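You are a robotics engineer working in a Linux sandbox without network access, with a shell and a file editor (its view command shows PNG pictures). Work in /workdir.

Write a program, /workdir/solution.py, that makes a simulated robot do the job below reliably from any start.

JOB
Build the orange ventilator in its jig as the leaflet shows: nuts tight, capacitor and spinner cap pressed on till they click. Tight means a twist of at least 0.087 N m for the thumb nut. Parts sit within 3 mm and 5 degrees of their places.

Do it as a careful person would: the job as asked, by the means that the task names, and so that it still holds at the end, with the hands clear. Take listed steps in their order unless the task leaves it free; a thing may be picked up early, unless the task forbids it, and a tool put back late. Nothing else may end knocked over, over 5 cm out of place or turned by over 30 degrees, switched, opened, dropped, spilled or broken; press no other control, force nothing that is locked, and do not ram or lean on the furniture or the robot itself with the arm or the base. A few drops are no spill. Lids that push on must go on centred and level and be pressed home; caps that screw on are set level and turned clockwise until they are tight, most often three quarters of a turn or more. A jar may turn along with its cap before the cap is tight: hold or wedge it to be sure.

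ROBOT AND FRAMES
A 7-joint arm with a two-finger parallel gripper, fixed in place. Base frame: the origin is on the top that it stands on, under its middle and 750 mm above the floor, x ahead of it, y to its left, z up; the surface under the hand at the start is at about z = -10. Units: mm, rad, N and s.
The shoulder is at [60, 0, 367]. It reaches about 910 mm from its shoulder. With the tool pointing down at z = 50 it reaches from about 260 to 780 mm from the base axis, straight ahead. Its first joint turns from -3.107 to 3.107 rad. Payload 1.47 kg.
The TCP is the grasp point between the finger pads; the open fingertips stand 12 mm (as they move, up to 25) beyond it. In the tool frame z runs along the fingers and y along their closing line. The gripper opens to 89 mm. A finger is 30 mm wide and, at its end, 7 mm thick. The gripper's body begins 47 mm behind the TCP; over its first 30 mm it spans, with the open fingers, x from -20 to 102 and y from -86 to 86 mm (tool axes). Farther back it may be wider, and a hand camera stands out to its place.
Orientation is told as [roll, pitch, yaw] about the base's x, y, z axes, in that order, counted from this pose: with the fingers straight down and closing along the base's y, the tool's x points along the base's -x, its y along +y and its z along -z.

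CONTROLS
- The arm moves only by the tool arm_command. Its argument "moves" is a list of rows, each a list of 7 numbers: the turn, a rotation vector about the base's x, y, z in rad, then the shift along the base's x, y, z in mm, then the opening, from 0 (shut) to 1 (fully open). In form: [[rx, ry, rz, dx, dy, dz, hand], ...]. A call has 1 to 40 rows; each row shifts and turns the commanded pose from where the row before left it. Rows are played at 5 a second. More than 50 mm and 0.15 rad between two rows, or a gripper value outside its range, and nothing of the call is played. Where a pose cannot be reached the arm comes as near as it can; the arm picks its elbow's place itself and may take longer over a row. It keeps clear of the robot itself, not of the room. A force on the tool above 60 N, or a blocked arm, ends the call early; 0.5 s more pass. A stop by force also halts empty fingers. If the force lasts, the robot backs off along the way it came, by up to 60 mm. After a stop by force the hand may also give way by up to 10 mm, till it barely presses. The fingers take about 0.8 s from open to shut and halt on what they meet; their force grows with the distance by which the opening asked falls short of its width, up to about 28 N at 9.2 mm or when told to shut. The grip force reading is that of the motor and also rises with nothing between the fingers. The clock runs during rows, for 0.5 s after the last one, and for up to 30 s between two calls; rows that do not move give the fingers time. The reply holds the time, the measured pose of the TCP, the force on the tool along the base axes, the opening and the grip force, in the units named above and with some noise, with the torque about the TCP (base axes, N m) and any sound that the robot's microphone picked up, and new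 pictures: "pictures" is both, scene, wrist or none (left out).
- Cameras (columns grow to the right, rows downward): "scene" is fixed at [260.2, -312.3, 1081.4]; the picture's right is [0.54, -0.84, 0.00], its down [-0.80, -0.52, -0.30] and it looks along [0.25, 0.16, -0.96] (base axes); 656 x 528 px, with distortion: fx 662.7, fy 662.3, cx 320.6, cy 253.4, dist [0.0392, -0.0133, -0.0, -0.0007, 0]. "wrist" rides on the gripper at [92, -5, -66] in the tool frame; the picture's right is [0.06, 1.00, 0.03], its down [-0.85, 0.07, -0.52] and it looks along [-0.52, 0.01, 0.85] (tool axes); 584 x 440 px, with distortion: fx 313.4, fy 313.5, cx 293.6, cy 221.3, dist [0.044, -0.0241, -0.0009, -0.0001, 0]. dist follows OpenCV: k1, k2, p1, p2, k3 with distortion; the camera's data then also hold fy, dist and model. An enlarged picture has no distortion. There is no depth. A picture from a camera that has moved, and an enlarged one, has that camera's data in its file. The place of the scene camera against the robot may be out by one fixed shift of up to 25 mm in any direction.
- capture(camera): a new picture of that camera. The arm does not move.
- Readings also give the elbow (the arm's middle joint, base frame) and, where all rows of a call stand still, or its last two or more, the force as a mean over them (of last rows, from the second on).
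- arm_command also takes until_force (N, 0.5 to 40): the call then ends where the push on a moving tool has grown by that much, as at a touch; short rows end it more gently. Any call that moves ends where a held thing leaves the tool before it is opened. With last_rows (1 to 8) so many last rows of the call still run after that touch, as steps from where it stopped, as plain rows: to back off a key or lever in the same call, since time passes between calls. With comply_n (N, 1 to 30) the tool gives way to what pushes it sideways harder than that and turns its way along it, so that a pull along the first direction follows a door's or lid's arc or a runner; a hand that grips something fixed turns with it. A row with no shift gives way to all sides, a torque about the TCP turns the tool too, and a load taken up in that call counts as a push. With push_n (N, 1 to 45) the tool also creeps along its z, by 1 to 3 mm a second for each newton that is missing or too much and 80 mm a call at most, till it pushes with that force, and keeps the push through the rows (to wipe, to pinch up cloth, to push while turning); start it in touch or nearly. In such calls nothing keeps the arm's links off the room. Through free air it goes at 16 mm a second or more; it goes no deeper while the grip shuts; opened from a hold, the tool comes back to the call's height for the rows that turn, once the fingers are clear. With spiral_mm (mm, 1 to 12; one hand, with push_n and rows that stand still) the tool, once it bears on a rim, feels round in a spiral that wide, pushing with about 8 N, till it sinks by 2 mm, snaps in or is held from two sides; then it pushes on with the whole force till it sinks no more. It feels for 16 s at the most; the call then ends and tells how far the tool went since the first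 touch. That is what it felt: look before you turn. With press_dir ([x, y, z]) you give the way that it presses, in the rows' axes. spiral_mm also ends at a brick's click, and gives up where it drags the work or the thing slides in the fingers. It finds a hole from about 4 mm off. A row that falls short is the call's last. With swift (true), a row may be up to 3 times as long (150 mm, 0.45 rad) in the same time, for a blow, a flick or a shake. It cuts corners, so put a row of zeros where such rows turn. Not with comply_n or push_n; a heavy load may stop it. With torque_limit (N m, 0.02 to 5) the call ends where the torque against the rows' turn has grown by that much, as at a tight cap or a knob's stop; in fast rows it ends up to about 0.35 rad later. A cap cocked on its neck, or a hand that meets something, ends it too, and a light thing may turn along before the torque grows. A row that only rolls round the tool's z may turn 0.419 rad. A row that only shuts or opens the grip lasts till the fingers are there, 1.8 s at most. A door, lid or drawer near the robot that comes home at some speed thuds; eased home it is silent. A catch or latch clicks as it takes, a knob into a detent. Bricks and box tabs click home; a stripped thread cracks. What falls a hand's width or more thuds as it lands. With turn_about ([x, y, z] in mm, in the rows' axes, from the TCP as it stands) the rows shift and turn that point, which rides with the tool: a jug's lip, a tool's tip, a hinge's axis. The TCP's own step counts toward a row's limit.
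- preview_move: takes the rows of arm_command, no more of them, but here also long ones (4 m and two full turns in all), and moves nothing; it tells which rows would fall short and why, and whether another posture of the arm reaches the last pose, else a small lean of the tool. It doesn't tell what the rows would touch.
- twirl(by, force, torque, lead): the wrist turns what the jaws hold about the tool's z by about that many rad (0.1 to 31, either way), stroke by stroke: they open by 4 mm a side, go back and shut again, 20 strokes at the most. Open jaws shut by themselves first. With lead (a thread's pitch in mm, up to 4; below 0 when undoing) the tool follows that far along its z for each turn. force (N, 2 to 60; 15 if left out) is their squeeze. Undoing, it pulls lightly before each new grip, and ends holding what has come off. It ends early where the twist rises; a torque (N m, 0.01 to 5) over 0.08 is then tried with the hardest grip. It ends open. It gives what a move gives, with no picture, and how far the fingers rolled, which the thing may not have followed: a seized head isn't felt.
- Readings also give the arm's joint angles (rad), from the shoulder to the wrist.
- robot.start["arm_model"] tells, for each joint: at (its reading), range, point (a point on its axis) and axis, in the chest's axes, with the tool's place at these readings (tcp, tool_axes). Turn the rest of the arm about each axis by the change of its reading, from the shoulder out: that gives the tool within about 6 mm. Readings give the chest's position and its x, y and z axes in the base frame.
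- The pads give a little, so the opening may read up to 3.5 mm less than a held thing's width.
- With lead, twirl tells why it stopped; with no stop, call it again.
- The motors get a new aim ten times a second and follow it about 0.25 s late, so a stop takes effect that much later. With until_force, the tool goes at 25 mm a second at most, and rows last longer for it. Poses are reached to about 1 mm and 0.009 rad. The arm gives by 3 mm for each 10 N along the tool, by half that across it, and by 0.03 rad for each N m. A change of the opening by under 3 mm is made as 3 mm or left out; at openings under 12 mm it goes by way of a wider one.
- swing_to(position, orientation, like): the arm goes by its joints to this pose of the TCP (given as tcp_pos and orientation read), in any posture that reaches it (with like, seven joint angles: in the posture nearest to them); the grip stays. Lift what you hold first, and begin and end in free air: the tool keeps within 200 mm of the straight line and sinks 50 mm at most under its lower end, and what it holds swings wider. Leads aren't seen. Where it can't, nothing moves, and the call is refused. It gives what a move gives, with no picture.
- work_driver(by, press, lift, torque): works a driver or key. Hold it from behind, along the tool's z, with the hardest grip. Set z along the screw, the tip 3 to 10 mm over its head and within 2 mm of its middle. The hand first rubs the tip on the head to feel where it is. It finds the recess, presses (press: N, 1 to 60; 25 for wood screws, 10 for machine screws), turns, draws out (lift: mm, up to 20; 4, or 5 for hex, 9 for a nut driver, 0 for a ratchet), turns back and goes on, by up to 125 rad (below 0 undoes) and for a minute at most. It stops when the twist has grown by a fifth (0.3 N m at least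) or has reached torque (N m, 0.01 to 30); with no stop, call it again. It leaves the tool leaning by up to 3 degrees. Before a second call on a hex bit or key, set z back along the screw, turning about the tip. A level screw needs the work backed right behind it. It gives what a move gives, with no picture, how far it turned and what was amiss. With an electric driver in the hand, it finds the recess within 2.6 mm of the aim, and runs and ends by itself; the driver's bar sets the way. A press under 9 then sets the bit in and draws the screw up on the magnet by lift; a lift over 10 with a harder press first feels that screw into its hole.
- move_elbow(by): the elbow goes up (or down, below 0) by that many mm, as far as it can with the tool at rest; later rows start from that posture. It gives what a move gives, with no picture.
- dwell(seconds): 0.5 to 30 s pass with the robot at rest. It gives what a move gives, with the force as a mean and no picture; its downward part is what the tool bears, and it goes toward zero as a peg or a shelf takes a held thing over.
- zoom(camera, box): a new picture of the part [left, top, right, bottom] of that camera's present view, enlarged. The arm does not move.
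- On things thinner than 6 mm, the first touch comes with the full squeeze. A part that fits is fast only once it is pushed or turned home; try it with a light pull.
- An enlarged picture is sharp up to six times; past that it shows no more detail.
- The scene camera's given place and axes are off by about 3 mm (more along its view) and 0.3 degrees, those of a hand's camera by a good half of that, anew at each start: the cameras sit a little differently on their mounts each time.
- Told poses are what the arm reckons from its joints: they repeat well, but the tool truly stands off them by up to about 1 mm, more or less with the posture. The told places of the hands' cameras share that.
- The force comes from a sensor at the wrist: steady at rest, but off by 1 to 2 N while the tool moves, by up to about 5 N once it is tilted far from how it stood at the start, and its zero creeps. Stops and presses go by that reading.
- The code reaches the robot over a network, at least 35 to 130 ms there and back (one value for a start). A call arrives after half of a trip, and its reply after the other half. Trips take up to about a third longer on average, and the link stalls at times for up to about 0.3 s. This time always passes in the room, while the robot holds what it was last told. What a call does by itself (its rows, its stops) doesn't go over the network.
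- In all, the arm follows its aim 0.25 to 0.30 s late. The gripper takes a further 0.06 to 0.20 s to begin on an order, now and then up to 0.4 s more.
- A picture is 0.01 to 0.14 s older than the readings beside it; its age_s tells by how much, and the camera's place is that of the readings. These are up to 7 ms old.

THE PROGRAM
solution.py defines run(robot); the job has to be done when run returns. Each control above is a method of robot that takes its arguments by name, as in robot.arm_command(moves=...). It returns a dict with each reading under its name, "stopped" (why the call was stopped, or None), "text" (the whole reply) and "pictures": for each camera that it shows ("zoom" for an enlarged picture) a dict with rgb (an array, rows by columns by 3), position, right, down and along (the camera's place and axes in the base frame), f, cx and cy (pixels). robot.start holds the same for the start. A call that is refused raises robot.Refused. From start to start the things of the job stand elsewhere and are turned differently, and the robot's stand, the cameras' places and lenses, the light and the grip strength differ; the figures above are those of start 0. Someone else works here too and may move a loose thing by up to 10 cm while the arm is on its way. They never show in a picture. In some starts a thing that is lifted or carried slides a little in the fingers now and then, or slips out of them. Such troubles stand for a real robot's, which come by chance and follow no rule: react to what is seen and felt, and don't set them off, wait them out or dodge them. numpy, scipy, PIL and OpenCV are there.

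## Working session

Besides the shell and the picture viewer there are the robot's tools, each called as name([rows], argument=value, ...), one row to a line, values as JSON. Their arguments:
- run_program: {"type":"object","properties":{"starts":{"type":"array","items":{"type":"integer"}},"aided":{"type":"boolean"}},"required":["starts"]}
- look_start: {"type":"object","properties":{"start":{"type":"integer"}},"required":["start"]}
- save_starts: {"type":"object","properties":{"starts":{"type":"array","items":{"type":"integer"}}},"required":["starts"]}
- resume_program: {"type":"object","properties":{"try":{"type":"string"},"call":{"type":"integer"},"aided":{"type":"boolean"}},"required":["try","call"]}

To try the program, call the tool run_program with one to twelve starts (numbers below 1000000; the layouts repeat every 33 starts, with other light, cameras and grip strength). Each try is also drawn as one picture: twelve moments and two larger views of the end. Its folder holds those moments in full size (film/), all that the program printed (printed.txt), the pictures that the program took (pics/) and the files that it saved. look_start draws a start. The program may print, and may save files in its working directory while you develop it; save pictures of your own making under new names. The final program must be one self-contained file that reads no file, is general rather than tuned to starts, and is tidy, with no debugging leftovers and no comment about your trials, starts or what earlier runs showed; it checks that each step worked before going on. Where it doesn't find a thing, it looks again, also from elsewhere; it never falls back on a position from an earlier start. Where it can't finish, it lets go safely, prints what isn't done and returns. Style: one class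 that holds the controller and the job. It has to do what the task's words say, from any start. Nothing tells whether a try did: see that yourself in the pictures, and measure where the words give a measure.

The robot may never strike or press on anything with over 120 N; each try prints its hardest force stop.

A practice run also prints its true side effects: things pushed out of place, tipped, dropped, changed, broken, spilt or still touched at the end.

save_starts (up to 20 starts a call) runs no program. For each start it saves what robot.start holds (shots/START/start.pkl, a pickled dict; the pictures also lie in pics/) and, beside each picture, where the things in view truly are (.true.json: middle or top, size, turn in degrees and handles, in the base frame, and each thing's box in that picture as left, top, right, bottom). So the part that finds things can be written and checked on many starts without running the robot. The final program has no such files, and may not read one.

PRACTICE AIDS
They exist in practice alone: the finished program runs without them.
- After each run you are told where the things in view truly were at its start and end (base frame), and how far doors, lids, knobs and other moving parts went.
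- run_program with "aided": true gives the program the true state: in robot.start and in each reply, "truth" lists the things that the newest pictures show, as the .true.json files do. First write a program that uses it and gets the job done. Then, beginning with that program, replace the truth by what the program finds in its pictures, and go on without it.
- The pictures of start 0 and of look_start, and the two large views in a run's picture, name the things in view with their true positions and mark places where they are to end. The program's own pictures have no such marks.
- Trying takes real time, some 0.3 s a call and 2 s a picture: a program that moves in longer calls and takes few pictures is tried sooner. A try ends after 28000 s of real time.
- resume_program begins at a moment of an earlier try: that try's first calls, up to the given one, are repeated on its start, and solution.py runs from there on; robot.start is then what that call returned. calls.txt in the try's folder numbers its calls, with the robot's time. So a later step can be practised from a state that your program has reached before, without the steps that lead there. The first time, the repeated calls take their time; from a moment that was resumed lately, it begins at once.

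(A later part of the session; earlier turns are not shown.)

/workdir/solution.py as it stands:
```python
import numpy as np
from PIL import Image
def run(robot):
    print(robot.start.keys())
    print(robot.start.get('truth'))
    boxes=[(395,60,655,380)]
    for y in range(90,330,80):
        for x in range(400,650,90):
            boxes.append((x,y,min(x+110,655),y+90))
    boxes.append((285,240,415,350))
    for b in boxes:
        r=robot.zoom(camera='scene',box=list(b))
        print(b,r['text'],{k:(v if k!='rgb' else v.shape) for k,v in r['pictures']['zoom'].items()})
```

View /workdir/tmp/m1.png

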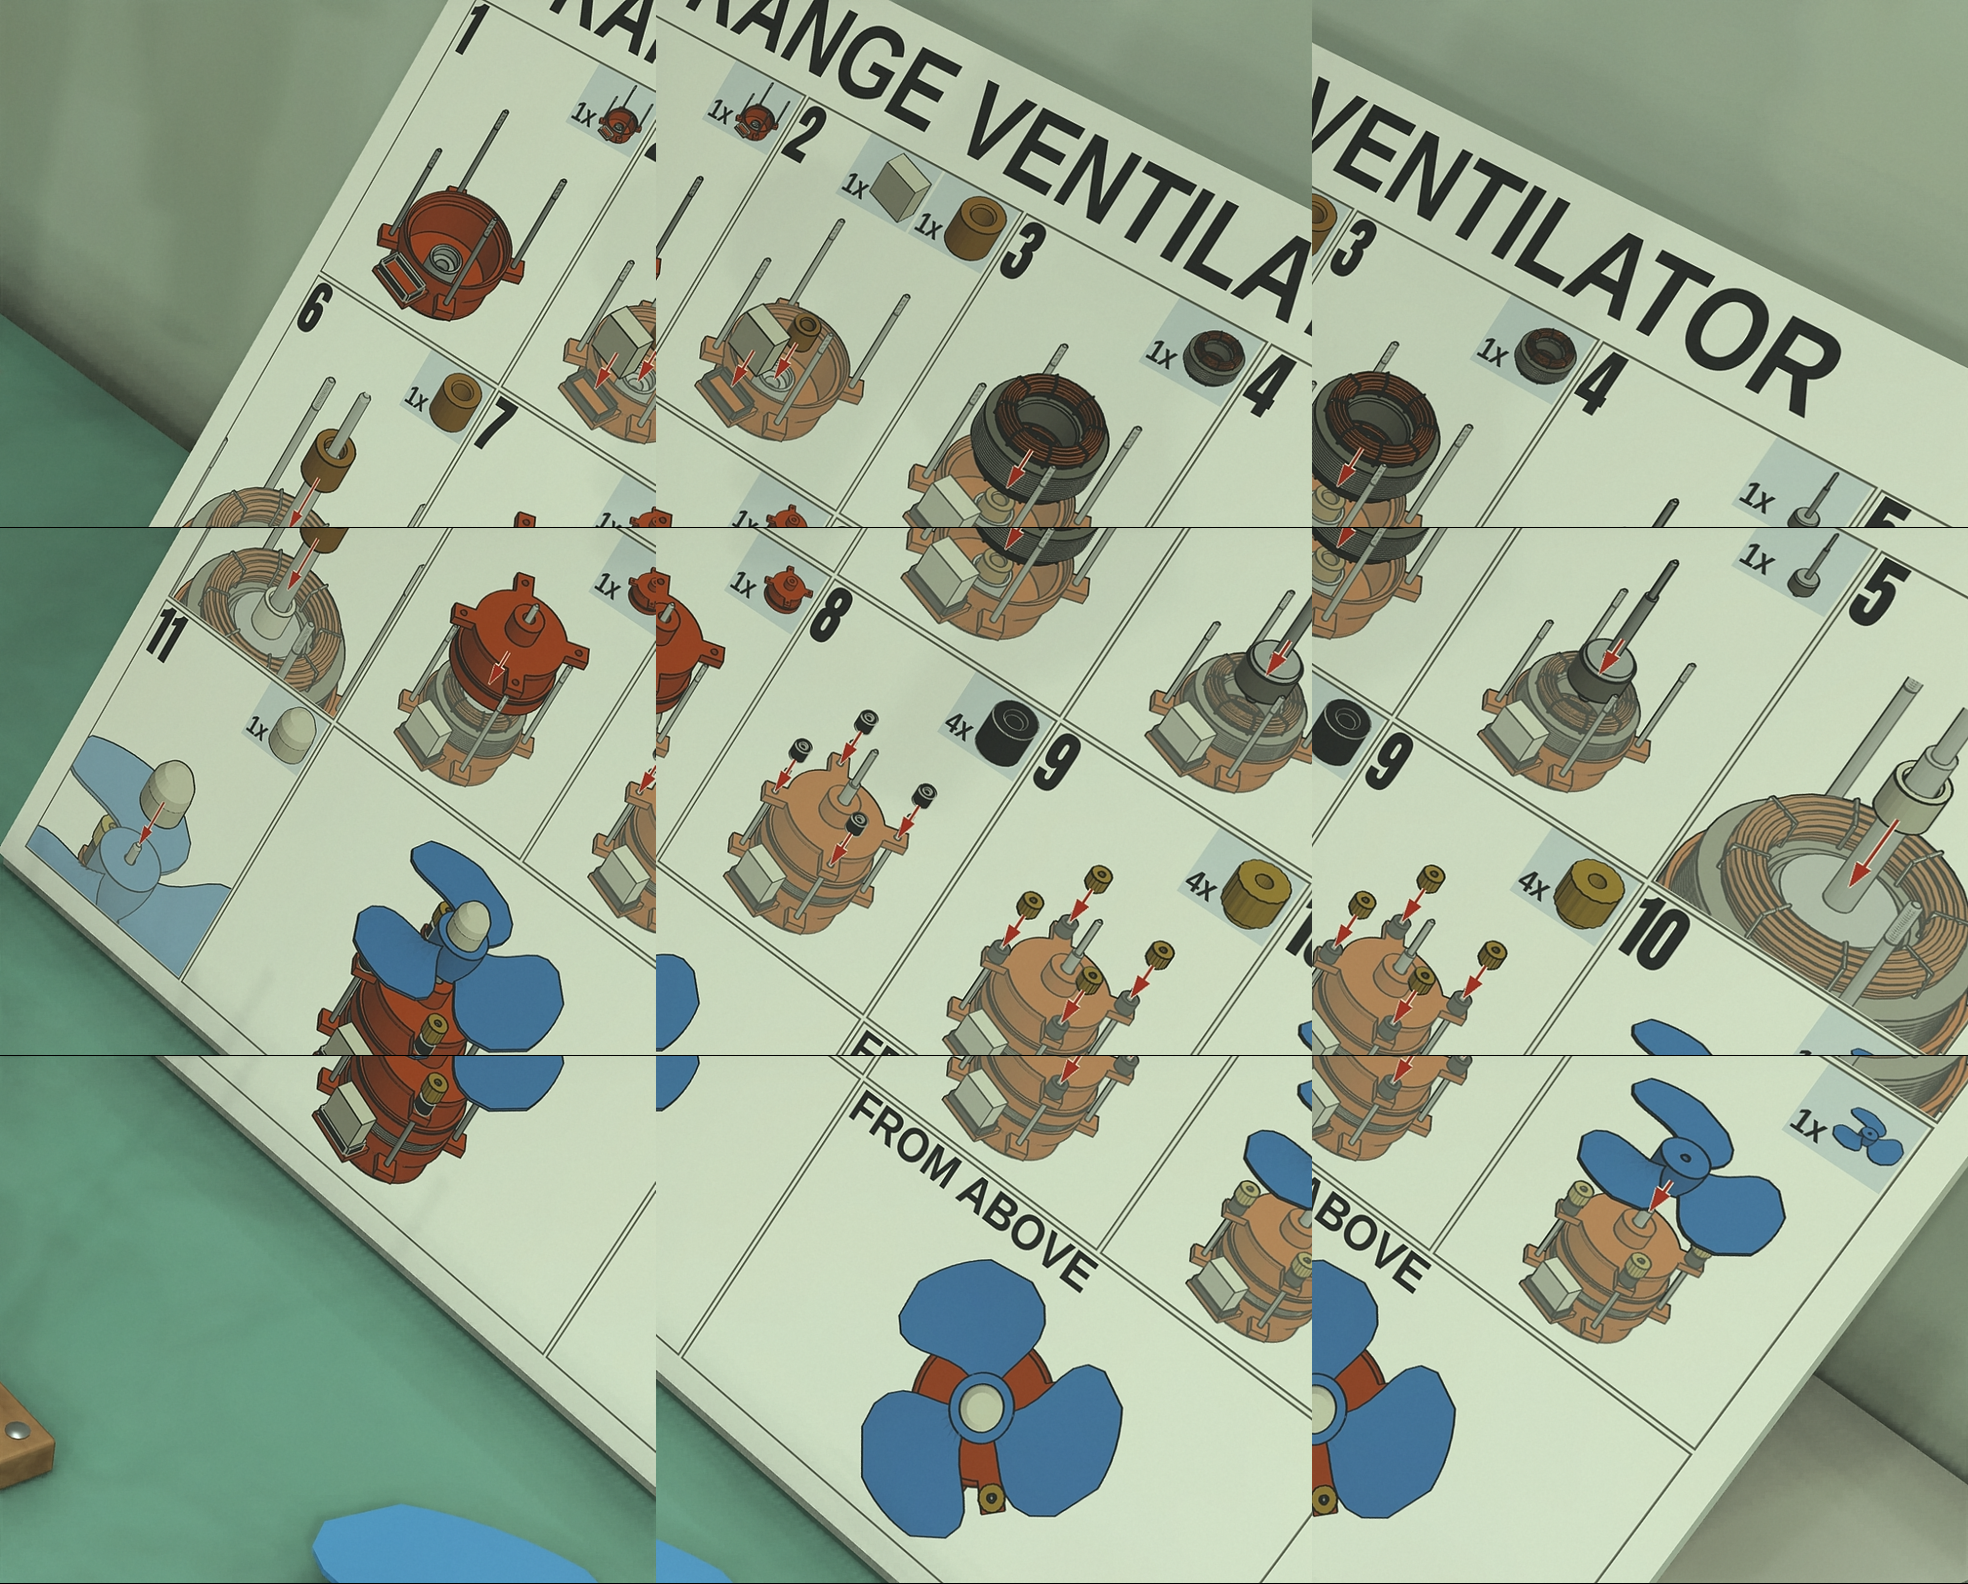

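```bash
cd /workdir; python3 -c "
import json,pickle,collections,numpy as np
D=collections.defaultdict(list)
for i in range(20):
    s=pickle.load(open(f'shots/{i}/start.pkl','rb'))
    t=json.load(open(f'shots/{i}/pics/000_scene.true.json'))['things']
    for x in t: D[x['name']].append(x)
    c=[x for x in t if x['name']=='run capacitor']
    p=s['pictures']['scene'] if 'pictures' in s else s['scene']
    print(i,len(t),s['tcp_pos'],s['orientation'],np.round(p['position']),round(p['f']),p['rgb'].shape,'cap',[(x['tilt'],x['size'],x['foot_top_z']) for x in c])
for k,v in D.items():
    c=np.array([x['centre'] for x in v]); sz=np.array([x['size'] for x in v])
    print(k,len(v),c.min(0),c.max(0),'r',np.hypot(c[:,0],c[:,1]).min().round(),np.hypot(c[:,0],c[:,1]).max().round(),sz.min(0),sz.max(0),set(x['tilt'] for x in v), set(tuple(x.keys()) for x in v).__len__())
for i in range(20):
    s=pickle.load(open(f'shots/{i}/start.pkl','rb'))
    p=s['pictures']['wrist'] if 'pictures' in s else s['wrist']
    print(i,np.round(p['position']-s['tcp_pos'],1),p['right'],p['along'],p['f'],p['rgb'].shape, p['dist'])
"
```

```text
0 16 [252.1, -395.5, 253.7] [0.002, 0.002, 0.0] [ 260. -312. 1081.] 663 (528, 656, 3) cap [(90, [34.0, 17.0, 25.0], [-10.0, 7.0])]
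1 16 [278.6, -261.4, 298.2] [0.0, 0.0, 0.0] [ 523. -461.  982.] 652 (528, 656, 3) cap [(90, [35.0, 17.0, 25.0], [-3.0, 14.0])]
2 16 [380.9, -205.2, 262.9] [0.002, 0.0, -0.004] [ 762. -722.  780.] 608 (528, 656, 3) cap [(90, [34.0, 17.0, 25.0], [-5.0, 12.0])]
3 16 [438.4, -240.7, 331.3] [0.0, 0.0, 0.002] [ 751. -843.  660.] 651 (528, 656, 3) cap [(90, [34.0, 17.0, 25.0], [-4.0, 13.0])]
4 16 [419.0, 6.5, 327.3] [0.0, -0.002, 0.0] [ 617. -833.  767.] 715 (528, 656, 3) cap [(90, [36.0, 18.0, 26.0], [-2.0, 16.0])]
5 16 [442.7, -273.2, 282.6] [-0.002, 0.0, 0.003] [ 456. -956.  698.] 638 (528, 656, 3) cap [(90, [33.0, 17.0, 24.0], [-5.0, 12.0])]
6 16 [380.8, 92.3, 362.9] [0.0, 0.0, 0.0] [ 244. -357. 1008.] 645 (528, 656, 3) cap [(90, [34.0, 17.0, 24.0], [-4.0, 13.0])]
7 16 [395.5, 131.6, 364.7] [-0.002, 0.002, 0.004] [ 641. -917.  666.] 584 (528, 656, 3) cap [(90, [36.0, 18.0, 26.0], [-3.0, 15.0])]
8 16 [343.5, 158.5, 299.1] [0.0, 0.0, -0.002] [1162. -285.  667.] 582 (528, 656, 3) cap [(90, [35.0, 18.0, 26.0], [-7.0, 10.0])]
9 16 [514.4, -144.9, 251.3] [0.0, -0.003, 0.0] [ 373. -902.  828.] 661 (528, 656, 3) cap [(90, [34.0, 17.0, 25.0], [-8.0, 9.0])]
10 16 [306.0, 308.6, 328.3] [0.0, 0.0, 0.0] [479. 772. 827.] 687 (528, 656, 3) cap [(90, [33.0, 17.0, 24.0], [-8.0, 8.0])]
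11 16 [23.5, -359.4, 257.7] [0.0, 0.0, -0.002] [-405. -957.  542.] 686 (528, 656, 3) cap [(90, [34.0, 17.0, 25.0], [-4.0, 13.0])]
12 16 [446.4, -211.8, 301.8] [0.0, 0.001, -0.002] [ 569. -792.  797.] 610 (528, 656, 3) cap [(90, [36.0, 18.0, 26.0], [-10.0, 8.0])]
13 16 [290.9, -357.3, 312.5] [0.0, 0.0, -0.002] [ 659. -765.  873.] 658 (528, 656, 3) cap [(90, [35.0, 18.0, 25.0], [-9.0, 9.0])]
14 16 [248.5, 323.3, 298.1] [0.0, 0.0, 0.0] [ 359.   15. 1030.] 610 (528, 656, 3) cap [(90, [35.0, 18.0, 25.0], [-2.0, 16.0])]
15 16 [462.7, -17.9, 266.7] [0.001, 0.0, -0.004] [ 249.  405. 1008.] 609 (528, 656, 3) cap [(90, [34.0, 17.0, 25.0], [-1.0, 16.0])]
16 16 [385.2, -322.0, 264.8] [0.0, 0.0, -0.002] [ 761. -670.  844.] 590 (528, 656, 3) cap [(90, [33.0, 17.0, 24.0], [-6.0, 11.0])]
17 16 [323.1, 245.1, 277.7] [0.0, 0.002, -0.002] [1062.  -46.  774.] 593 (528, 656, 3) cap [(90, [35.0, 18.0, 25.0], [-2.0, 16.0])]
18 16 [507.7, -165.6, 264.1] [0.0, 0.0, 0.004] [   57. -1119.   716.] 573 (528, 656, 3) cap [(90, [33.0, 17.0, 24.0], [-1.0, 16.0])]
19 16 [396.2, 218.0, 345.6] [0.0, 0.0, 0.0] [ 941. -481.  741.] 694 (528, 656, 3) cap [(90, [35.0, 17.0, 25.0], [-2.0, 16.0])]
bronze bush 40 [  96. -627.   -3.] [681. 430.   6.] r 267.0 801.0 [20. 20. 13.] [22. 22. 14.] {0} 1
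wound stator 20 [ 238. -319.    8.] [567. 379.  17.] r 244.0 592.0 [83. 83. 35.] [90. 90. 38.] {0, 1} 1
motor rotor 20 [ 192. -202.    8.] [551. 430.  60.] r 227.0 699.0 [ 41.  41. 117.] [ 44.  44. 126.] {0, 90, 102} 1
nylon spacer 20 [  86. -695.   -4.] [652. 364.   5.] r 276.0 762.0 [17. 17. 11.] [18. 18. 12.] {0} 1
front shell 20 [ 230. -283.   13.] [707. 400.  22.] r 284.0 770.0 [96. 96. 45.] [103. 103.  49.] {0} 1
black grommet 79 [ 101. -754.   -5.] [811. 466.   4.] r 174.0 825.0 [14. 14.  9.] [15. 15. 10.] {0} 1
fan impeller 20 [ 348. -631.    1.] [783. 344.   9.] r 381.0 830.0 [163. 160.  20.] [175. 172.  22.] {0} 1
thumb nut 80 [  18. -612.   -4.] [867. 434.   5.] r 197.0 877.0 [17. 17. 12.] [18. 18. 13.] {0} 1
run capacitor 20 [  60. -501.   -1.] [624. 300.   8.] r 234.0 800.0 [33. 17. 24.] [36. 18. 26.] {90} 1
spinner cap 1 [475. 402.   2.] [475. 402.   2.] r 622.0 622.0 [28. 28. 22.] [28. 28. 22.] {0} 1
0 [-91.7  -3.9  66.8] [-0.0612  0.9977 -0.0299] [ 0.5204  0.0063 -0.8539] 313.4 (440, 584, 3) [ 0.044  -0.0241 -0.0009 -0.0001  0.    ]
1 [-89.   -2.6  66.9] [0.0917 0.9957 0.0073] [ 0.5116 -0.0408 -0.8582] 305.8 (440, 584, 3) [ 0.0402 -0.0091 -0.0002 -0.0013  0.    ]
2 [-83.1  -0.6  67.4] [-0.0352  0.9989 -0.0308] [ 0.569  -0.0054 -0.8224] 351.1 (440, 584, 3) [ 0.0291 -0.0037  0.0012 -0.0003  0.    ]
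3 [-87.7   2.8  69.8] [ 0.0692  0.9975 -0.0141] [ 0.48   -0.0456 -0.8761] 294.2 (440, 584, 3) [ 0.0792 -0.0404  0.0013 -0.0024  0.    ]
4 [-84.3   3.4  68.8] [-0.1027  0.9947  0.0094] [ 0.5549  0.0651 -0.8294] 348.9 (440, 584, 3) [ 0.0172  0.0067  0.0013 -0.      0.    ]
5 [-87.9   1.9  70.7] [0.0873 0.9961 0.0108] [ 0.5694 -0.041  -0.8211] 281.3 (440, 584, 3) [ 0.0769 -0.0125 -0.0008 -0.0006  0.    ]
6 [-91.    6.   67.9] [-0.0212  0.9997  0.0159] [ 0.5585  0.025  -0.8291] 310.1 (440, 584, 3) [ 0.0897 -0.0174  0.0011  0.0015  0.    ]
7 [-85.3   6.7  68.7] [ 0.0259  0.9996 -0.0106] [ 0.5642 -0.0234 -0.8253] 293.4 (440, 584, 3) [ 0.0581 -0.0095 -0.0004 -0.0009  0.    ]
8 [-88.6   4.   69.1] [0.0335 0.9975 0.0634] [ 0.5168  0.037  -0.8553] 306.6 (440, 584, 3) [ 0.0726 -0.0106  0.      0.      0.    ]
9 [-84.3  -2.7  66.4] [-0.0707  0.9975 -0.0061] [ 0.4473  0.0262 -0.894 ] 338.6 (440, 584, 3) [ 0.0655 -0.0258  0.      0.0004  0.    ]
10 [-87.3   3.2  66.8] [ 0.0102  0.9988 -0.0486] [ 0.5823 -0.0455 -0.8117] 298.4 (440, 584, 3) [ 0.0668 -0.0123  0.0005 -0.0005  0.    ]
11 [-86.9   1.2  69.1] [ 0.0467  0.998  -0.0422] [ 0.5098 -0.0602 -0.8581] 333.9 (440, 584, 3) [ 0.0576 -0.0158 -0.0001  0.0005  0.    ]
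12 [-82.9  -2.7  66.8] [-0.0368  0.9946 -0.0964] [ 0.5109 -0.0642 -0.8573] 314.9 (440, 584, 3) [ 0.0655 -0.0098 -0.0023 -0.0004  0.    ]
13 [-88.7   0.1  67.2] [0.0433 0.999  0.0011] [ 0.4711 -0.0194 -0.8819] 318.3 (440, 584, 3) [ 0.0475 -0.0113 -0.0008 -0.      0.    ]
14 [-91.8   3.9  68.8] [ 0.0465  0.9989 -0.0047] [ 0.5421 -0.0293 -0.8398] 294.4 (440, 584, 3) [ 0.0825 -0.0111  0.0007  0.0004  0.    ]
15 [-87.4   5.4  66.1] [ 0.0565  0.998  -0.0266] [ 0.502  -0.0515 -0.8633] 308.6 (440, 584, 3) [ 0.0575 -0.0087 -0.0005 -0.0002  0.    ]
16 [-92.2   2.3  70.8] [-0.0104  0.9984 -0.0542] [ 0.5682 -0.0388 -0.822 ] 365.9 (440, 584, 3) [ 0.0138 -0.0106  0.0004 -0.0007  0.    ]
17 [-82.6   6.6  66.7] [ 0.0652  0.9976 -0.0235] [ 0.5647 -0.0563 -0.8234] 334.9 (440, 584, 3) [ 0.0456 -0.013  -0.0007 -0.0011  0.    ]
18 [-82.4   4.9  64.9] [-0.0451  0.9977 -0.0507] [ 0.5409 -0.0183 -0.841 ] 340.3 (440, 584, 3) [ 0.0655 -0.0061  0.0007 -0.0006  0.    ]
19 [-86.8   0.3  71.1] [ 0.0973  0.9951 -0.0207] [ 0.5435 -0.0706 -0.8364] 308.8 (440, 584, 3) [ 0.0793 -0.0176  0.0008 -0.      0.    ]
```

View /workdir/runs/002_start3/pics/011_zoom.png

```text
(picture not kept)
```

View /workdir/runs/002_start3/film.png

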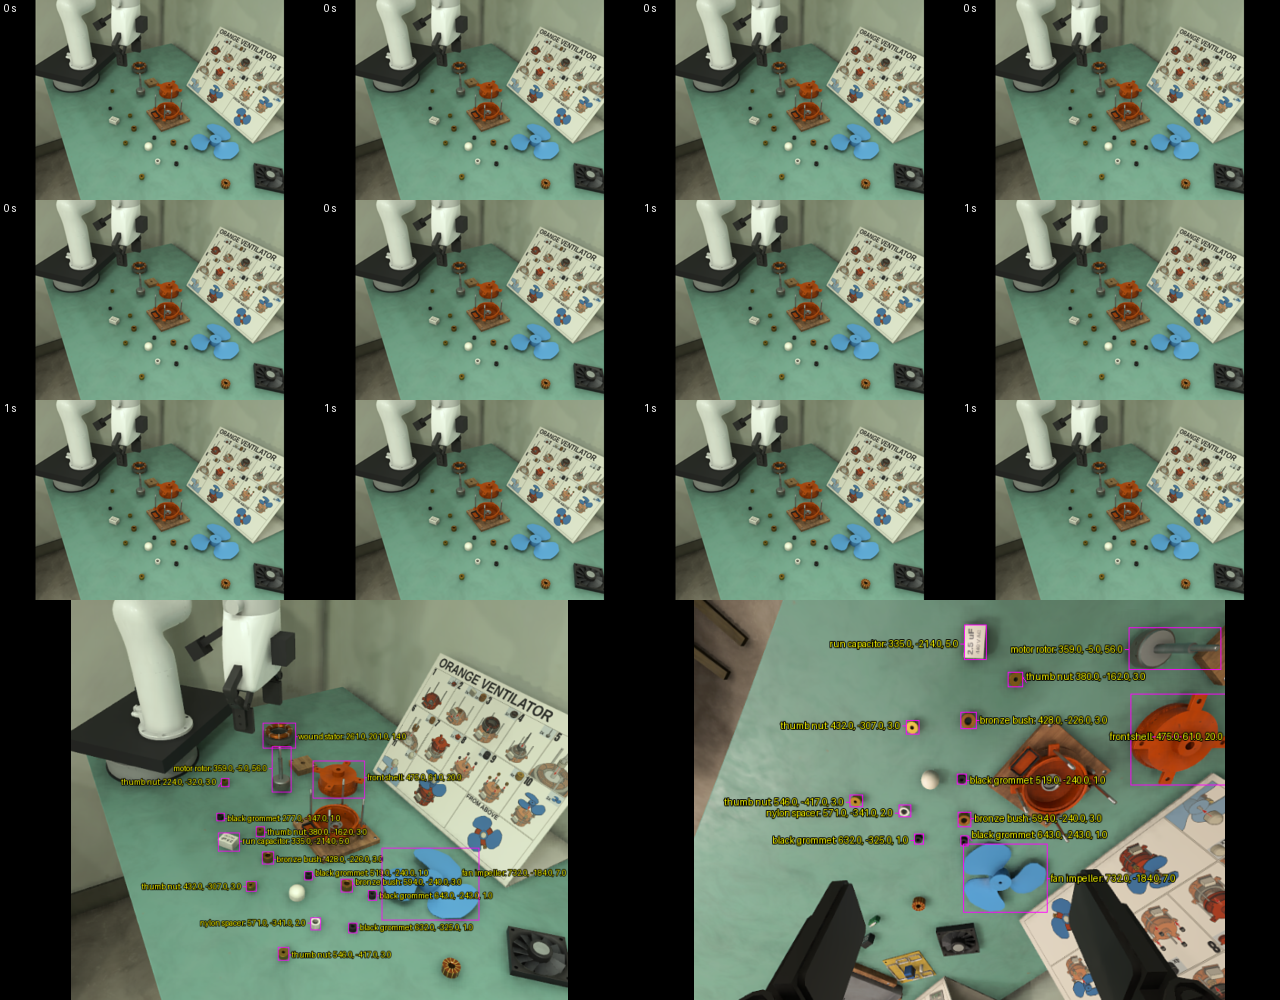

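```bash
cd /workdir; python3 -c "
from PIL import Image
import json
for i in range(20):
    t=json.load(open(f'shots/{i}/pics/000_scene.true.json'))['things']
    print(i,[(x['centre'],x['size'],x['tilt'],x['yaw'],x['foot_top_z']) for x in t if x['name']=='motor rotor'],[(x['centre'],x['size']) for x in t if x['name'] in('wound stator','front shell')])
ims=[Image.open(f'shots/{i}/pics/000_scene.png') for i in range(7,19)]
for k in range(2):
  W=Image.new('RGB',(656*3,528*2))
  for i,im in enumerate(ims[k*6:k*6+6]): W.paste(im,((i%3)*656,(i//3)*528))
  W.save(f'tmp/m{k+1}.png')
"
```

```text
0 [([261.0, -202.0, 50.0], [42.0, 42.0, 120.0], 0, -95.0, [-10.0, 110.0])] [([475.0, 120.0, 8.0], [86.0, 86.0, 36.0]), ([354.0, 224.0, 13.0], [99.0, 99.0, 47.0])]
1 [([350.0, 0.0, 57.0], [42.0, 42.0, 121.0], 0, -50.0, [-3.0, 118.0])] [([432.0, 72.0, 15.0], [86.0, 86.0, 36.0]), ([260.0, -280.0, 20.0], [99.0, 99.0, 47.0])]
2 [([241.0, -191.0, 55.0], [42.0, 42.0, 120.0], 0, 177.0, [-5.0, 115.0])] [([351.0, 33.0, 13.0], [86.0, 86.0, 36.0]), ([477.0, 55.0, 19.0], [98.0, 98.0, 47.0])]
3 [([359.0, -5.0, 56.0], [42.0, 42.0, 120.0], 0, 95.0, [-4.0, 116.0])] [([261.0, 201.0, 14.0], [86.0, 86.0, 36.0]), ([475.0, 61.0, 20.0], [98.0, 98.0, 47.0])]
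4 [([344.0, -38.0, 60.0], [43.0, 43.0, 125.0], 0, -165.0, [-2.0, 123.0])] [([248.0, -138.0, 17.0], [89.0, 89.0, 38.0]), ([445.0, 68.0, 22.0], [102.0, 102.0, 48.0])]
5 [([222.0, 46.0, 53.0], [41.0, 41.0, 117.0], 0, 55.0, [-5.0, 112.0])] [([505.0, 47.0, 13.0], [84.0, 84.0, 35.0]), ([435.0, -45.0, 18.0], [96.0, 96.0, 46.0])]
6 [([343.0, -63.0, 55.0], [41.0, 41.0, 119.0], 0, 10.0, [-4.0, 115.0])] [([266.0, -12.0, 14.0], [85.0, 85.0, 36.0]), ([494.0, -22.0, 19.0], [97.0, 97.0, 46.0])]
7 [([290.0, 84.0, 60.0], [44.0, 44.0, 126.0], 0, -67.0, [-3.0, 123.0])] [([480.0, 111.0, 16.0], [90.0, 90.0, 38.0]), ([417.0, 241.0, 22.0], [103.0, 103.0, 49.0])]
8 [([272.0, 409.0, 8.0], [43.0, 43.0, 124.0], 102, -8.0, [-30.0, 45.0])] [([358.0, 209.0, 11.0], [89.0, 89.0, 37.0]), ([389.0, 330.0, 17.0], [102.0, 102.0, 48.0])]
9 [([262.0, 37.0, 51.0], [42.0, 42.0, 120.0], 0, 71.0, [-8.0, 111.0])] [([415.0, -20.0, 10.0], [86.0, 86.0, 36.0]), ([480.0, 86.0, 15.0], [98.0, 98.0, 47.0])]
10 [([379.0, 300.0, 50.0], [41.0, 41.0, 117.0], 0, 32.0, [-8.0, 108.0])] [([567.0, 169.0, 9.0], [83.0, 83.0, 35.0]), ([670.0, 118.0, 14.0], [96.0, 96.0, 45.0])]
11 [([462.0, -97.0, 17.0], [42.0, 42.0, 120.0], 90, -91.0, [-8.0, 41.0])] [([291.0, -207.0, 14.0], [86.0, 86.0, 36.0]), ([415.0, -213.0, 19.0], [99.0, 99.0, 47.0])]
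12 [([216.0, -125.0, 53.0], [44.0, 44.0, 126.0], 0, -178.0, [-10.0, 116.0])] [([407.0, -54.0, 9.0], [90.0, 90.0, 38.0]), ([460.0, 66.0, 15.0], [103.0, 103.0, 49.0])]
13 [([328.0, -149.0, 53.0], [43.0, 43.0, 123.0], 0, -135.0, [-9.0, 114.0])] [([534.0, 25.0, 10.0], [88.0, 88.0, 37.0]), ([451.0, -61.0, 15.0], [101.0, 101.0, 48.0])]
14 [([431.0, 93.0, 60.0], [43.0, 43.0, 123.0], 0, -64.0, [-2.0, 121.0])] [([418.0, 379.0, 17.0], [88.0, 88.0, 37.0]), ([396.0, 231.0, 22.0], [101.0, 101.0, 48.0])]
15 [([551.0, 430.0, 59.0], [42.0, 42.0, 120.0], 0, 2.0, [-1.0, 119.0])] [([412.0, 314.0, 17.0], [86.0, 86.0, 36.0]), ([707.0, 305.0, 22.0], [98.0, 98.0, 47.0])]
16 [([361.0, -69.0, 53.0], [41.0, 41.0, 117.0], 0, -61.0, [-6.0, 111.0])] [([238.0, -52.0, 12.0], [83.0, 83.0, 35.0]), ([419.0, 39.0, 17.0], [96.0, 96.0, 45.0])]
17 [([272.0, 129.0, 60.0], [43.0, 43.0, 123.0], 0, -155.0, [-2.0, 122.0])] [([293.0, 290.0, 17.0], [88.0, 88.0, 37.0]), ([323.0, 400.0, 22.0], [101.0, 101.0, 48.0])]
18 [([448.0, -197.0, 19.0], [41.0, 41.0, 117.0], 90, 85.0, [-9.0, 48.0])] [([279.0, -319.0, 17.0], [84.0, 84.0, 35.0]), ([392.0, -283.0, 22.0], [96.0, 96.0, 46.0])]
19 [([192.0, 316.0, 60.0], [43.0, 43.0, 122.0], 0, -170.0, [-2.0, 121.0])] [([374.0, 220.0, 17.0], [87.0, 87.0, 37.0]), ([230.0, 166.0, 22.0], [100.0, 100.0, 48.0])]
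```

View /workdir/tmp/m1.png

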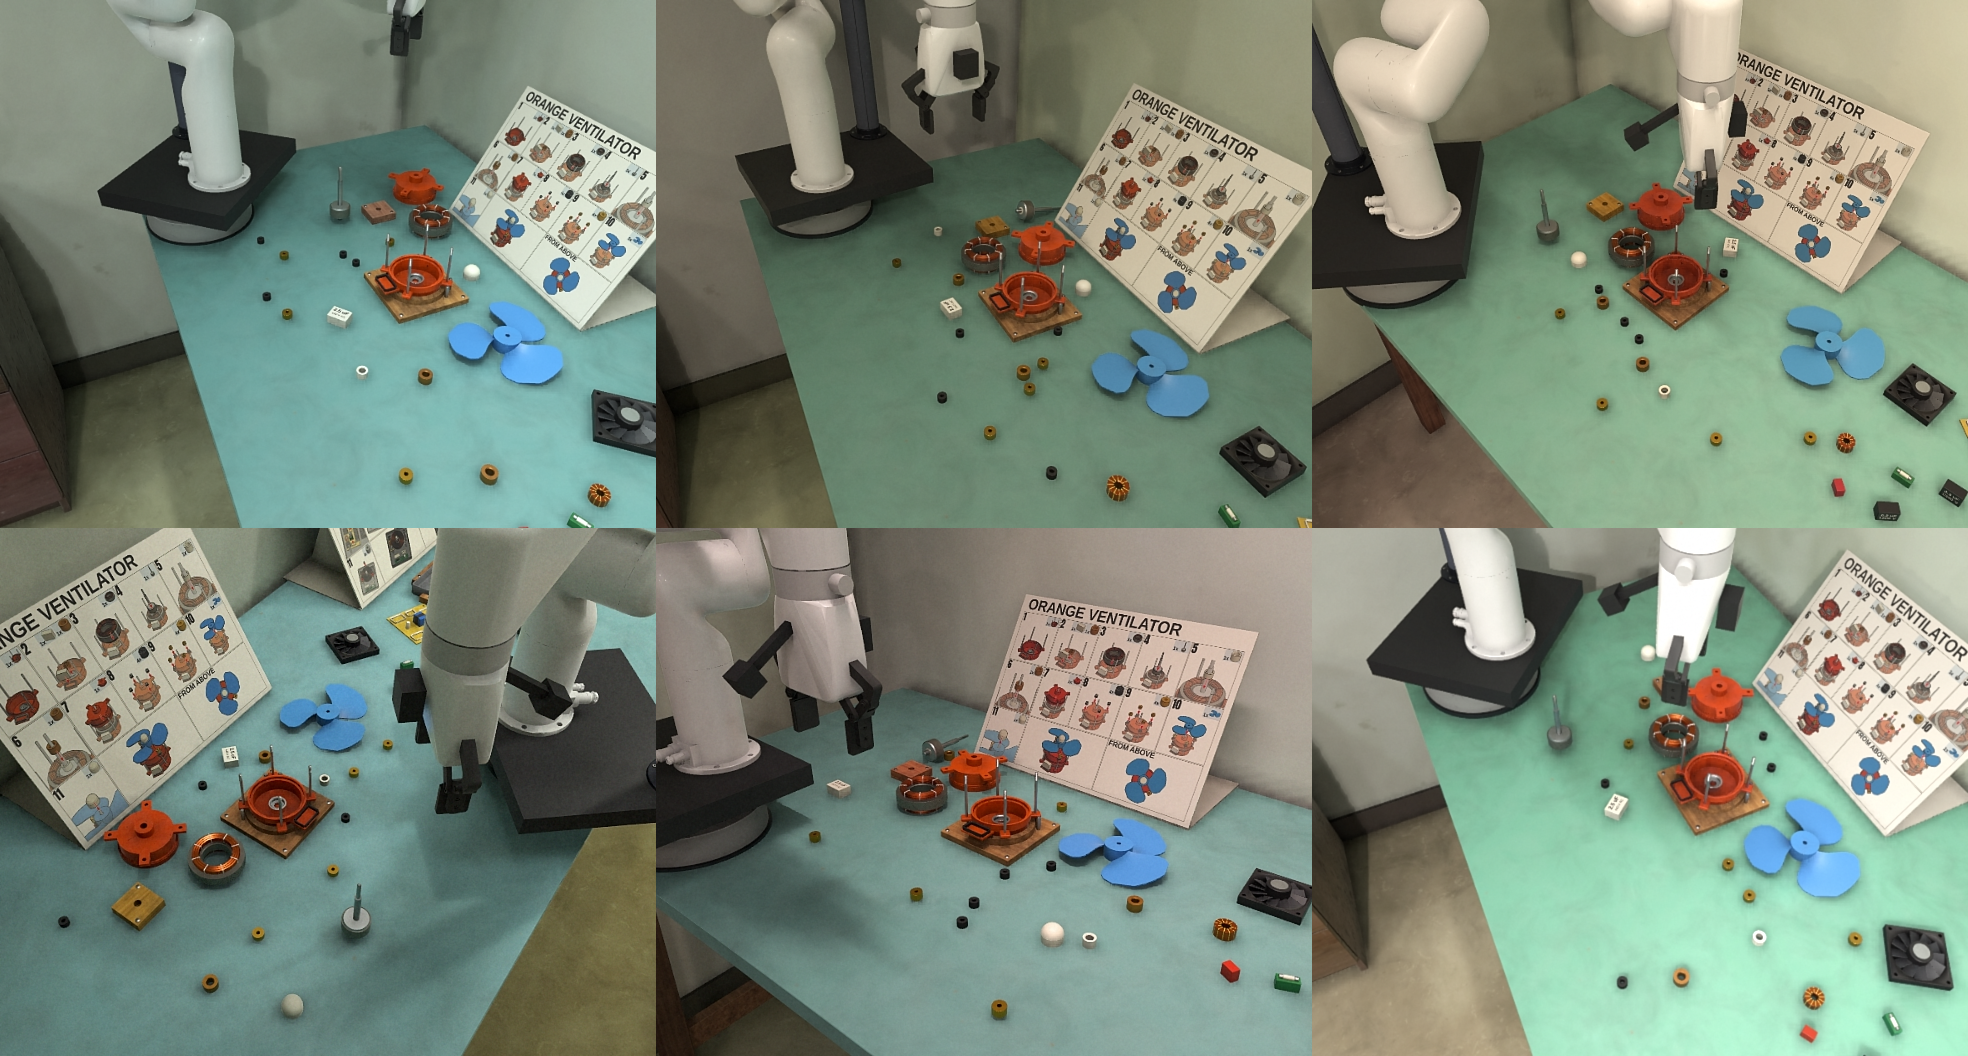

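View /workdir/tmp/m2.png

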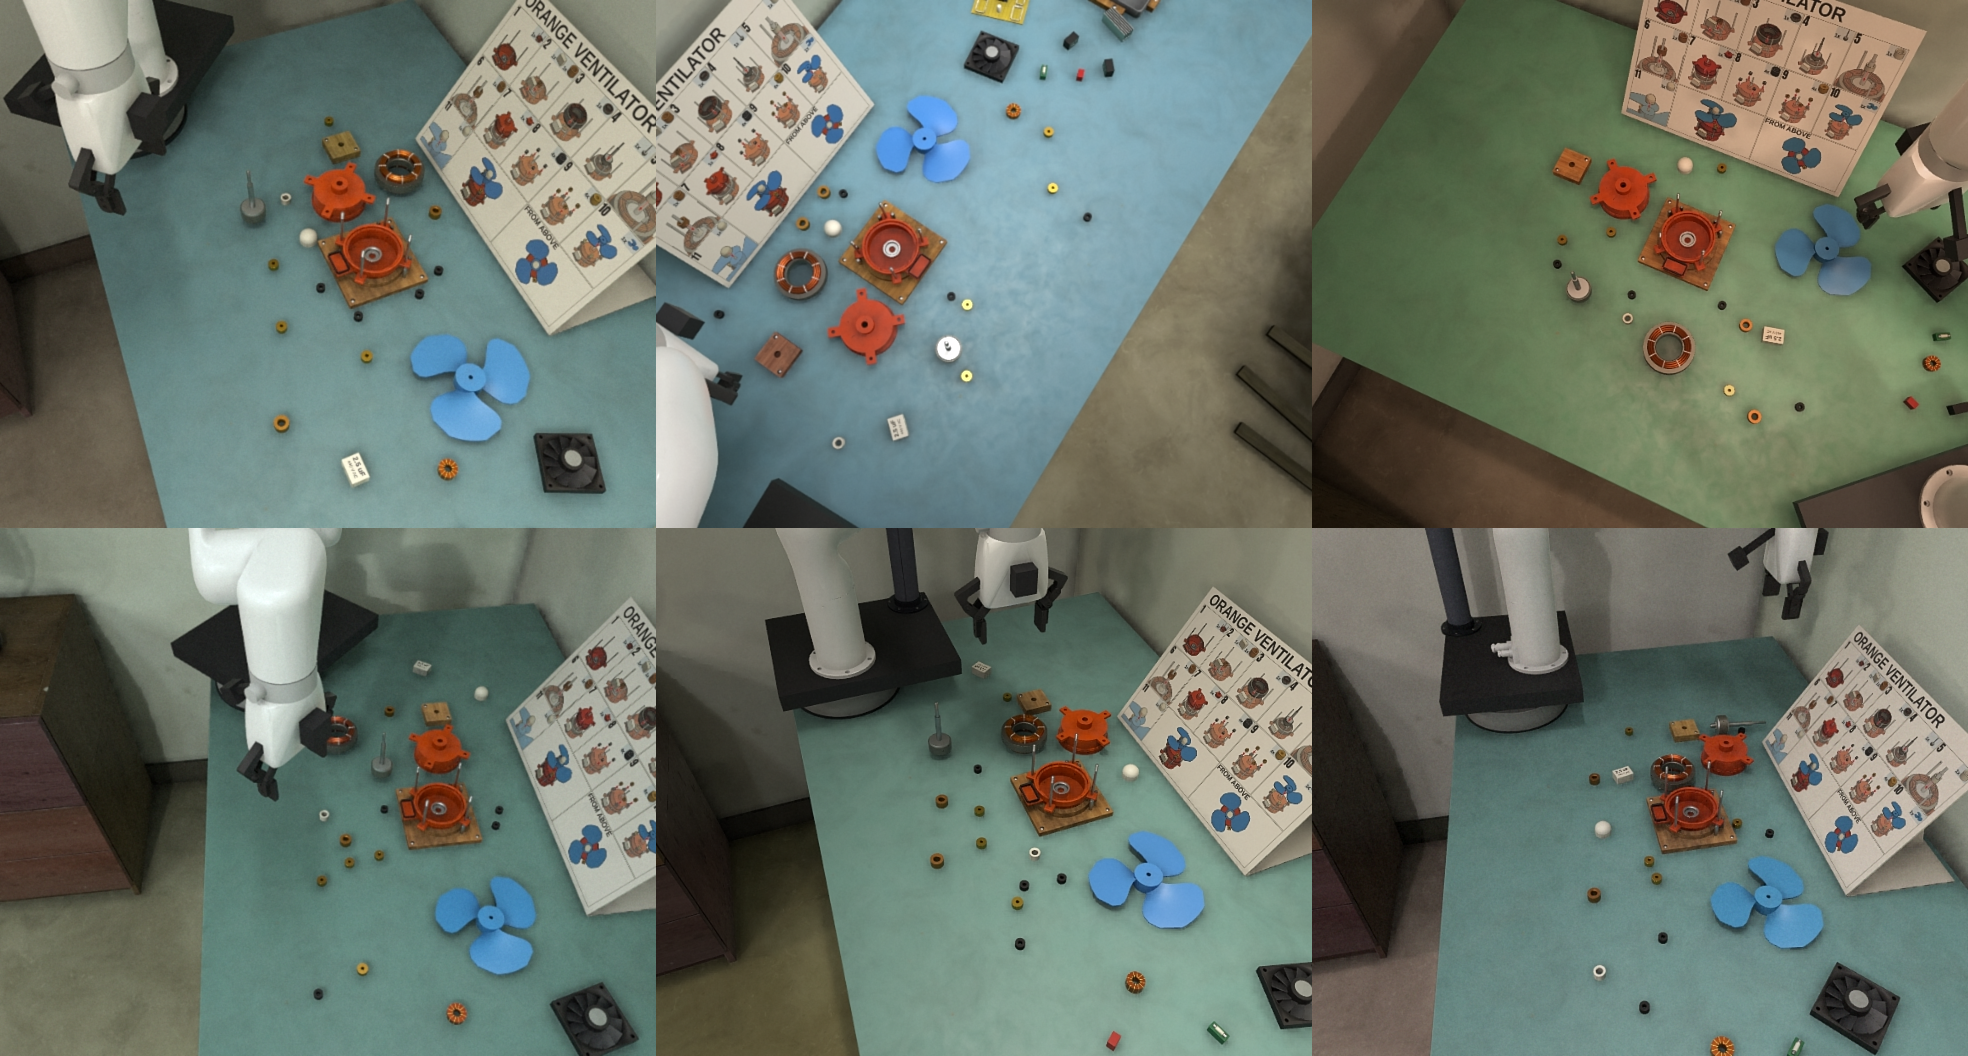

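```bash
cd /workdir; mkdir -p dev; cat > dev/base.py <<'E'
import numpy as np, cv2, pickle, time
from scipy.spatial.transform import Rotation as Rot
R0=np.diag([-1.,1.,-1.])
def rv(v): return Rot.from_rotvec(v).as_matrix()
def tool(yaw=0.,pitch=0.,roll=0.): return Rot.from_euler('xyz',[roll,pitch,yaw]).as_matrix()@R0
def proj(pic,P):
    d=np.asarray(P,float)-pic['position']
    z=d@pic['along']; x=d@pic['right']/z; y=d@pic['down']/z
    if 'dist' in pic:
        k1,k2,p1,p2,k3=pic['dist']; r=x*x+y*y; k=1+k1*r+k2*r*r+k3*r**3
        x,y=x*k+2*p1*x*y+p2*(r+2*x*x),y*k+p1*(r+2*y*y)+2*p2*x*y
    return np.stack([pic['cx']+pic['f']*x,pic['cy']+pic.get('fy',pic['f'])*y],-1)
def ray(pic,uv):
    uv=np.asarray(uv,float)
    x=(uv[...,0]-pic['cx'])/pic['f']; y=(uv[...,1]-pic['cy'])/pic.get('fy',pic['f'])
    if 'dist' in pic:
        k1,k2,p1,p2,k3=pic['dist']; x0,y0=x,y
        for _ in range(8):
            r=x*x+y*y; k=1+k1*r+k2*r*r+k3*r**3
            x,y=(x0-2*p1*x*y-p2*(r+2*x*x))/k,(y0-p1*(r+2*y*y)-2*p2*x*y)/k
    return x[...,None]*pic['right']+y[...,None]*pic['down']+np.asarray(pic['along'])
def onz(pic,uv,z):
    d=ray(pic,uv); p=np.asarray(pic['position'])
    return p+d*((z-p[2])/d[...,2])[...,None]
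class B:
    def __init__(s,robot):
        s.r=robot; s.take(robot.start); s.cp=s.p.copy(); s.cR=s.R.copy(); s.hand=min(1,robot.start['finger_gap']/89)
        s.wr=robot.start['pictures'].get('wrist') if 'pictures' in robot.start else None
        if s.wr:
            s.cam_t=s.R.T@(s.wr['position']-s.p); s.cam_R=s.R.T@np.array([s.wr['right'],s.wr['down'],s.wr['along']]).T
    def take(s,o):
        s.o=o
        if 'tcp_pos' in o:
            s.p=np.array(o['tcp_pos']); a=o['orientation']; s.R=tool(a[2],a[1],a[0]); s.q=np.array(o['joint angles'])
        return o
    def show(s,tag=''):
        o=s.o
        print(tag,'t',o['time'],'p',o['tcp_pos'],'cp',np.round(s.cp,1),'o',o['orientation'],'F',o['wrist_force'],'T',o['ft_torque'],'gap',o['finger_gap'],o['grip_force'],'STOP' if o['stopped'] else '',o['stopped'] or '', o.get('sound',''))
    def rows(s,p,R,hand,step=45,rstep=.14):
        d=np.asarray(p,float)-s.cp; w=Rot.from_matrix(R@s.cR.T).as_rotvec()
        n=int(max(1,np.ceil(np.linalg.norm(d)/step),np.ceil(np.linalg.norm(w)/rstep)))
        return [[*(w/n),*(d/n),hand]]*n
    def go(s,p=None,R=None,hand=None,step=45,rstep=.14,hold=0,**k):
        p=s.cp if p is None else np.asarray(p,float); R=s.cR if R is None else R
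        if hand is not None: s.hand=hand
        rows=s.rows(p,R,s.hand,step,rstep)+[[0,0,0,0,0,0,s.hand]]*hold
        for i in range(0,len(rows),40):
            o=s.take(s.r.arm_command(moves=[[float(x) for x in r] for r in rows[i:i+40]],**k))
            if o['stopped']: break
        if o['stopped'] or k.get('push_n') or k.get('comply_n'): s.cp=s.p.copy(); s.cR=s.R.copy()
        else: s.cp=p.copy(); s.cR=R
        return o
    def wristpic(s):
        w=dict(s.wr); w['position']=s.p+s.R@s.cam_t; A=s.R@s.cam_R; w['right'],w['down'],w['along']=A.T; return w
    def zoom(s,P,half,cam='wrist'):
        pic=s.wristpic() if cam=='wrist' else s.r.start['pictures']['scene']
        c=proj(pic,P); h=half*pic['f']/((np.asarray(P)-pic['position'])@pic['along'])
        H,W=pic['rgb'].shape[:2]
        box=[int(max(0,c[0]-h*W/H)),int(max(0,c[1]-h)),int(min(W,c[0]+h*W/H)),int(min(H,c[1]+h))]
        return s.r.zoom(camera=cam,box=box)['pictures']['zoom']
    def aim(s,P,dist,R):
        """TCP position that puts P on the camera's axis at dist"""
        return np.asarray(P,float)-R@s.cam_R[:,2]*dist-R@s.cam_t
E
cat > dev/e1.py <<'E'
def run(robot):
    b=B(robot); T=robot.start['truth']
    sc=robot.start['pictures']['scene']
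    def th(n,i=0): return np.array([t for t in T if t['name']==n][i]['centre'])
    jig=onz(sc,[350,298],15); cap=onz(sc,[298,386],8); blk=onz(sc,[307,216],10)
    print(jig,cap,blk)
    def look(name,P,half,dist,yaw=0,pitch=0):
        R=tool(yaw,pitch); p=b.aim(P,dist,R)
        b.go([b.cp[0],b.cp[1],max(b.cp[2],170)]); b.go([p[0],p[1],max(p[2],170)],R); b.go(p,pictures='wrist'); b.show(name)
        b.zoom(P,half)
    look('cap',th('run capacitor'),25,150)
    look('nut',th('thumb nut',0),16,140,0,-.3)
    look('bush',th('bronze bush',0),16,140,0,-.3)
    look('spinner',cap,25,140,0,-.3)
    look('spacer',th('nylon spacer'),16,140,0,-.3)
    look('grommet',th('black grommet',2),16,140,0,-.3)
    look('imp',th('fan impeller'),25,170,0,0)
    look('jig',jig+[0,0,25],70,260,0,0)
    b.zoom(jig,25)
    look('front',th('front shell'),65,250,0,0)
    look('stator',th('wound stator'),55,250,0,0)
    look('rotor',th('motor rotor'),65,270,0,0)
    look('blk',blk,40,250,0,0)
E
cat dev/base.py dev/e1.py > solution.py
```

```text
(no output)
```

run_program(starts=[3], aided=true)

```text
start 3: the program ran to its end; ended at 47 s after 49 calls; force stops 0; side effects: none; picture: runs/003_start3/film.png
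truly, at the start (base frame, mm): bronze bush middle [428.0, -226.0, 3.0], turned -41.0 degrees; bronze bush middle [594.0, -240.0, 3.0], turned 41.0 degrees; wound stator middle [261.0, 201.0, 14.0], turned 70.0 degrees; motor rotor middle [359.0, -5.0, 56.0], turned 95.0 degrees; nylon spacer middle [571.0, -341.0, 2.0], turned -157.0 degrees; front shell middle [475.0, 61.0, 20.0], turned 42.0 degrees; black grommet middle [277.0, -147.0, 1.0], turned 93.0 degrees; black grommet middle [643.0, -243.0, 1.0], turned -59.0 degrees; black grommet middle [632.0, -325.0, 1.0], turned 20.0 degrees; black grommet middle [519.0, -240.0, 1.0], turned 29.0 degrees; fan impeller middle [732.0, -184.0, 7.0], turned -49.0 degrees; thumb nut middle [432.0, -307.0, 3.0], turned 157.0 degrees; thumb nut middle [380.0, -162.0, 3.0], turned -173.0 degrees; thumb nut middle [224.0, -32.0, 3.0], turned 177.0 degrees; thumb nut middle [546.0, -417.0, 3.0], turned -92.0 degrees; run capacitor middle [335.0, -214.0, 5.0], turned -6.0 degrees
truly, at the end (base frame, mm): bronze bush middle [428.0, -226.0, 3.0], turned -41.0 degrees; bronze bush middle [594.0, -240.0, 3.0], turned 41.0 degrees; wound stator middle [261.0, 201.0, 14.0], turned 70.0 degrees; motor rotor middle [359.0, -5.0, 56.0], turned 95.0 degrees; nylon spacer middle [571.0, -341.0, 2.0], turned -157.0 degrees; front shell middle [475.0, 61.0, 20.0], turned 42.0 degrees; black grommet middle [277.0, -147.0, 1.0], turned 93.0 degrees; black grommet middle [643.0, -243.0, 1.0], turned -59.0 degrees; black grommet middle [632.0, -325.0, 1.0], turned 20.0 degrees; black grommet middle [519.0, -240.0, 1.0], turned 29.0 degrees; fan impeller middle [732.0, -184.0, 7.0], turned -49.0 degrees; thumb nut middle [432.0, -307.0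, 3.0], turned 157.0 degrees; thumb nut middle [380.0, -162.0, 3.0], turned -173.0 degrees; thumb nut middle [224.0, -32.0, 3.0], turned 177.0 degrees; thumb nut middle [546.0, -417.0, 3.0], turned -92.0 degrees; run capacitor middle [335.0, -214.0, 5.0], turned -6.0 degrees
[ 525.30706232 -113.81175471   15.        ] [ 517.32240418 -302.34097872    8.        ] [375.4263786   82.14271566  10.        ]
cap t 3.6 p [350.6, -210.9, 66.3] cp [ 350.7 -210.    66.6] o [0.002, 0.002, 0.002] F [-0.2, 0.0, -0.2] T [0.0, -0.03, 0.0] gap 88.9 0.1   
nut t 7.3 p [436.0, -304.1, 59.1] cp [ 436.  -303.5   59.6] o [0.003, -0.299, -0.002] F [0.1, 0.1, 0.3] T [0.01, 0.03, 0.0] gap 88.9 0.1   
bush t 11.1 p [432.0, -223.3, 58.8] cp [ 432.  -222.5   59.6] o [0.004, -0.299, 0.0] F [0.2, 0.1, -0.1] T [0.0, 0.02, 0.0] gap 88.9 0.0   
spinner t 14.8 p [521.8, -298.7, 64.3] cp [ 521.3 -298.8   64.6] o [0.0, -0.302, 0.0] F [0.6, -0.1, 0.1] T [0.01, 0.08, 0.0] gap 88.9 0.1   
spacer t 18.3 p [575.9, -338.5, 59.2] cp [ 575.  -337.5   58.6] o [0.0, -0.304, 0.0] F [0.7, 0.1, -0.1] T [0.0, 0.08, -0.01] gap 88.9 0.1   
grommet t 21.9 p [635.9, -322.0, 58.1] cp [ 636.  -321.5   57.6] o [0.0, -0.302, 0.0] F [0.0, 0.3, -0.7] T [-0.04, -0.03, -0.01] gap 88.9 0.0   
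imp t 26.1 p [737.8, -179.0, 86.3] cp [ 738.1 -179.1   86.1] o [0.0, 0.002, -0.003] F [0.0, 0.0, -0.6] T [0.0, 0.01, -0.01] gap 88.9 0.1   
jig t 32.2 p [488.0, -104.5, 198.1] cp [ 488.2 -104.7  198. ] o [0.0, 0.002, -0.003] F [-0.1, 0.1, -0.3] T [0.0, -0.01, -0.01] gap 88.9 0.0   
front t 35.8 p [442.7, 69.4, 169.4] cp [442.7  69.7 169.2] o [0.0, 0.002, -0.003] F [0.1, -0.1, -0.1] T [0.03, 0.02, 0.0] gap 88.9 0.1   
stator t 38.9 p [335.6, 139.1, 163.2] cp [228.7 209.7 163.2] o [0.0, 0.002, -0.003] F [0.1, 0.0, 0.0] T [0.01, 0.01, 0.0] gap 88.9 0.1   
rotor t 44.0 p [424.7, -65.8, 217.5] cp [317.1   4.6 222.7] o [0.0, 0.002, -0.004] F [0.1, 0.0, -0.1] T [0.01, 0.02, 0.0] gap 88.9 0.1   
blk t 46.9 p [450.5, 20.7, 154.2] cp [343.1  90.8 159.2] o [0.0, 0.002, -0.004] F [-0.1, 0.0, 0.1] T [0.0, -0.01, 0.0] gap 88.9 0.0
```

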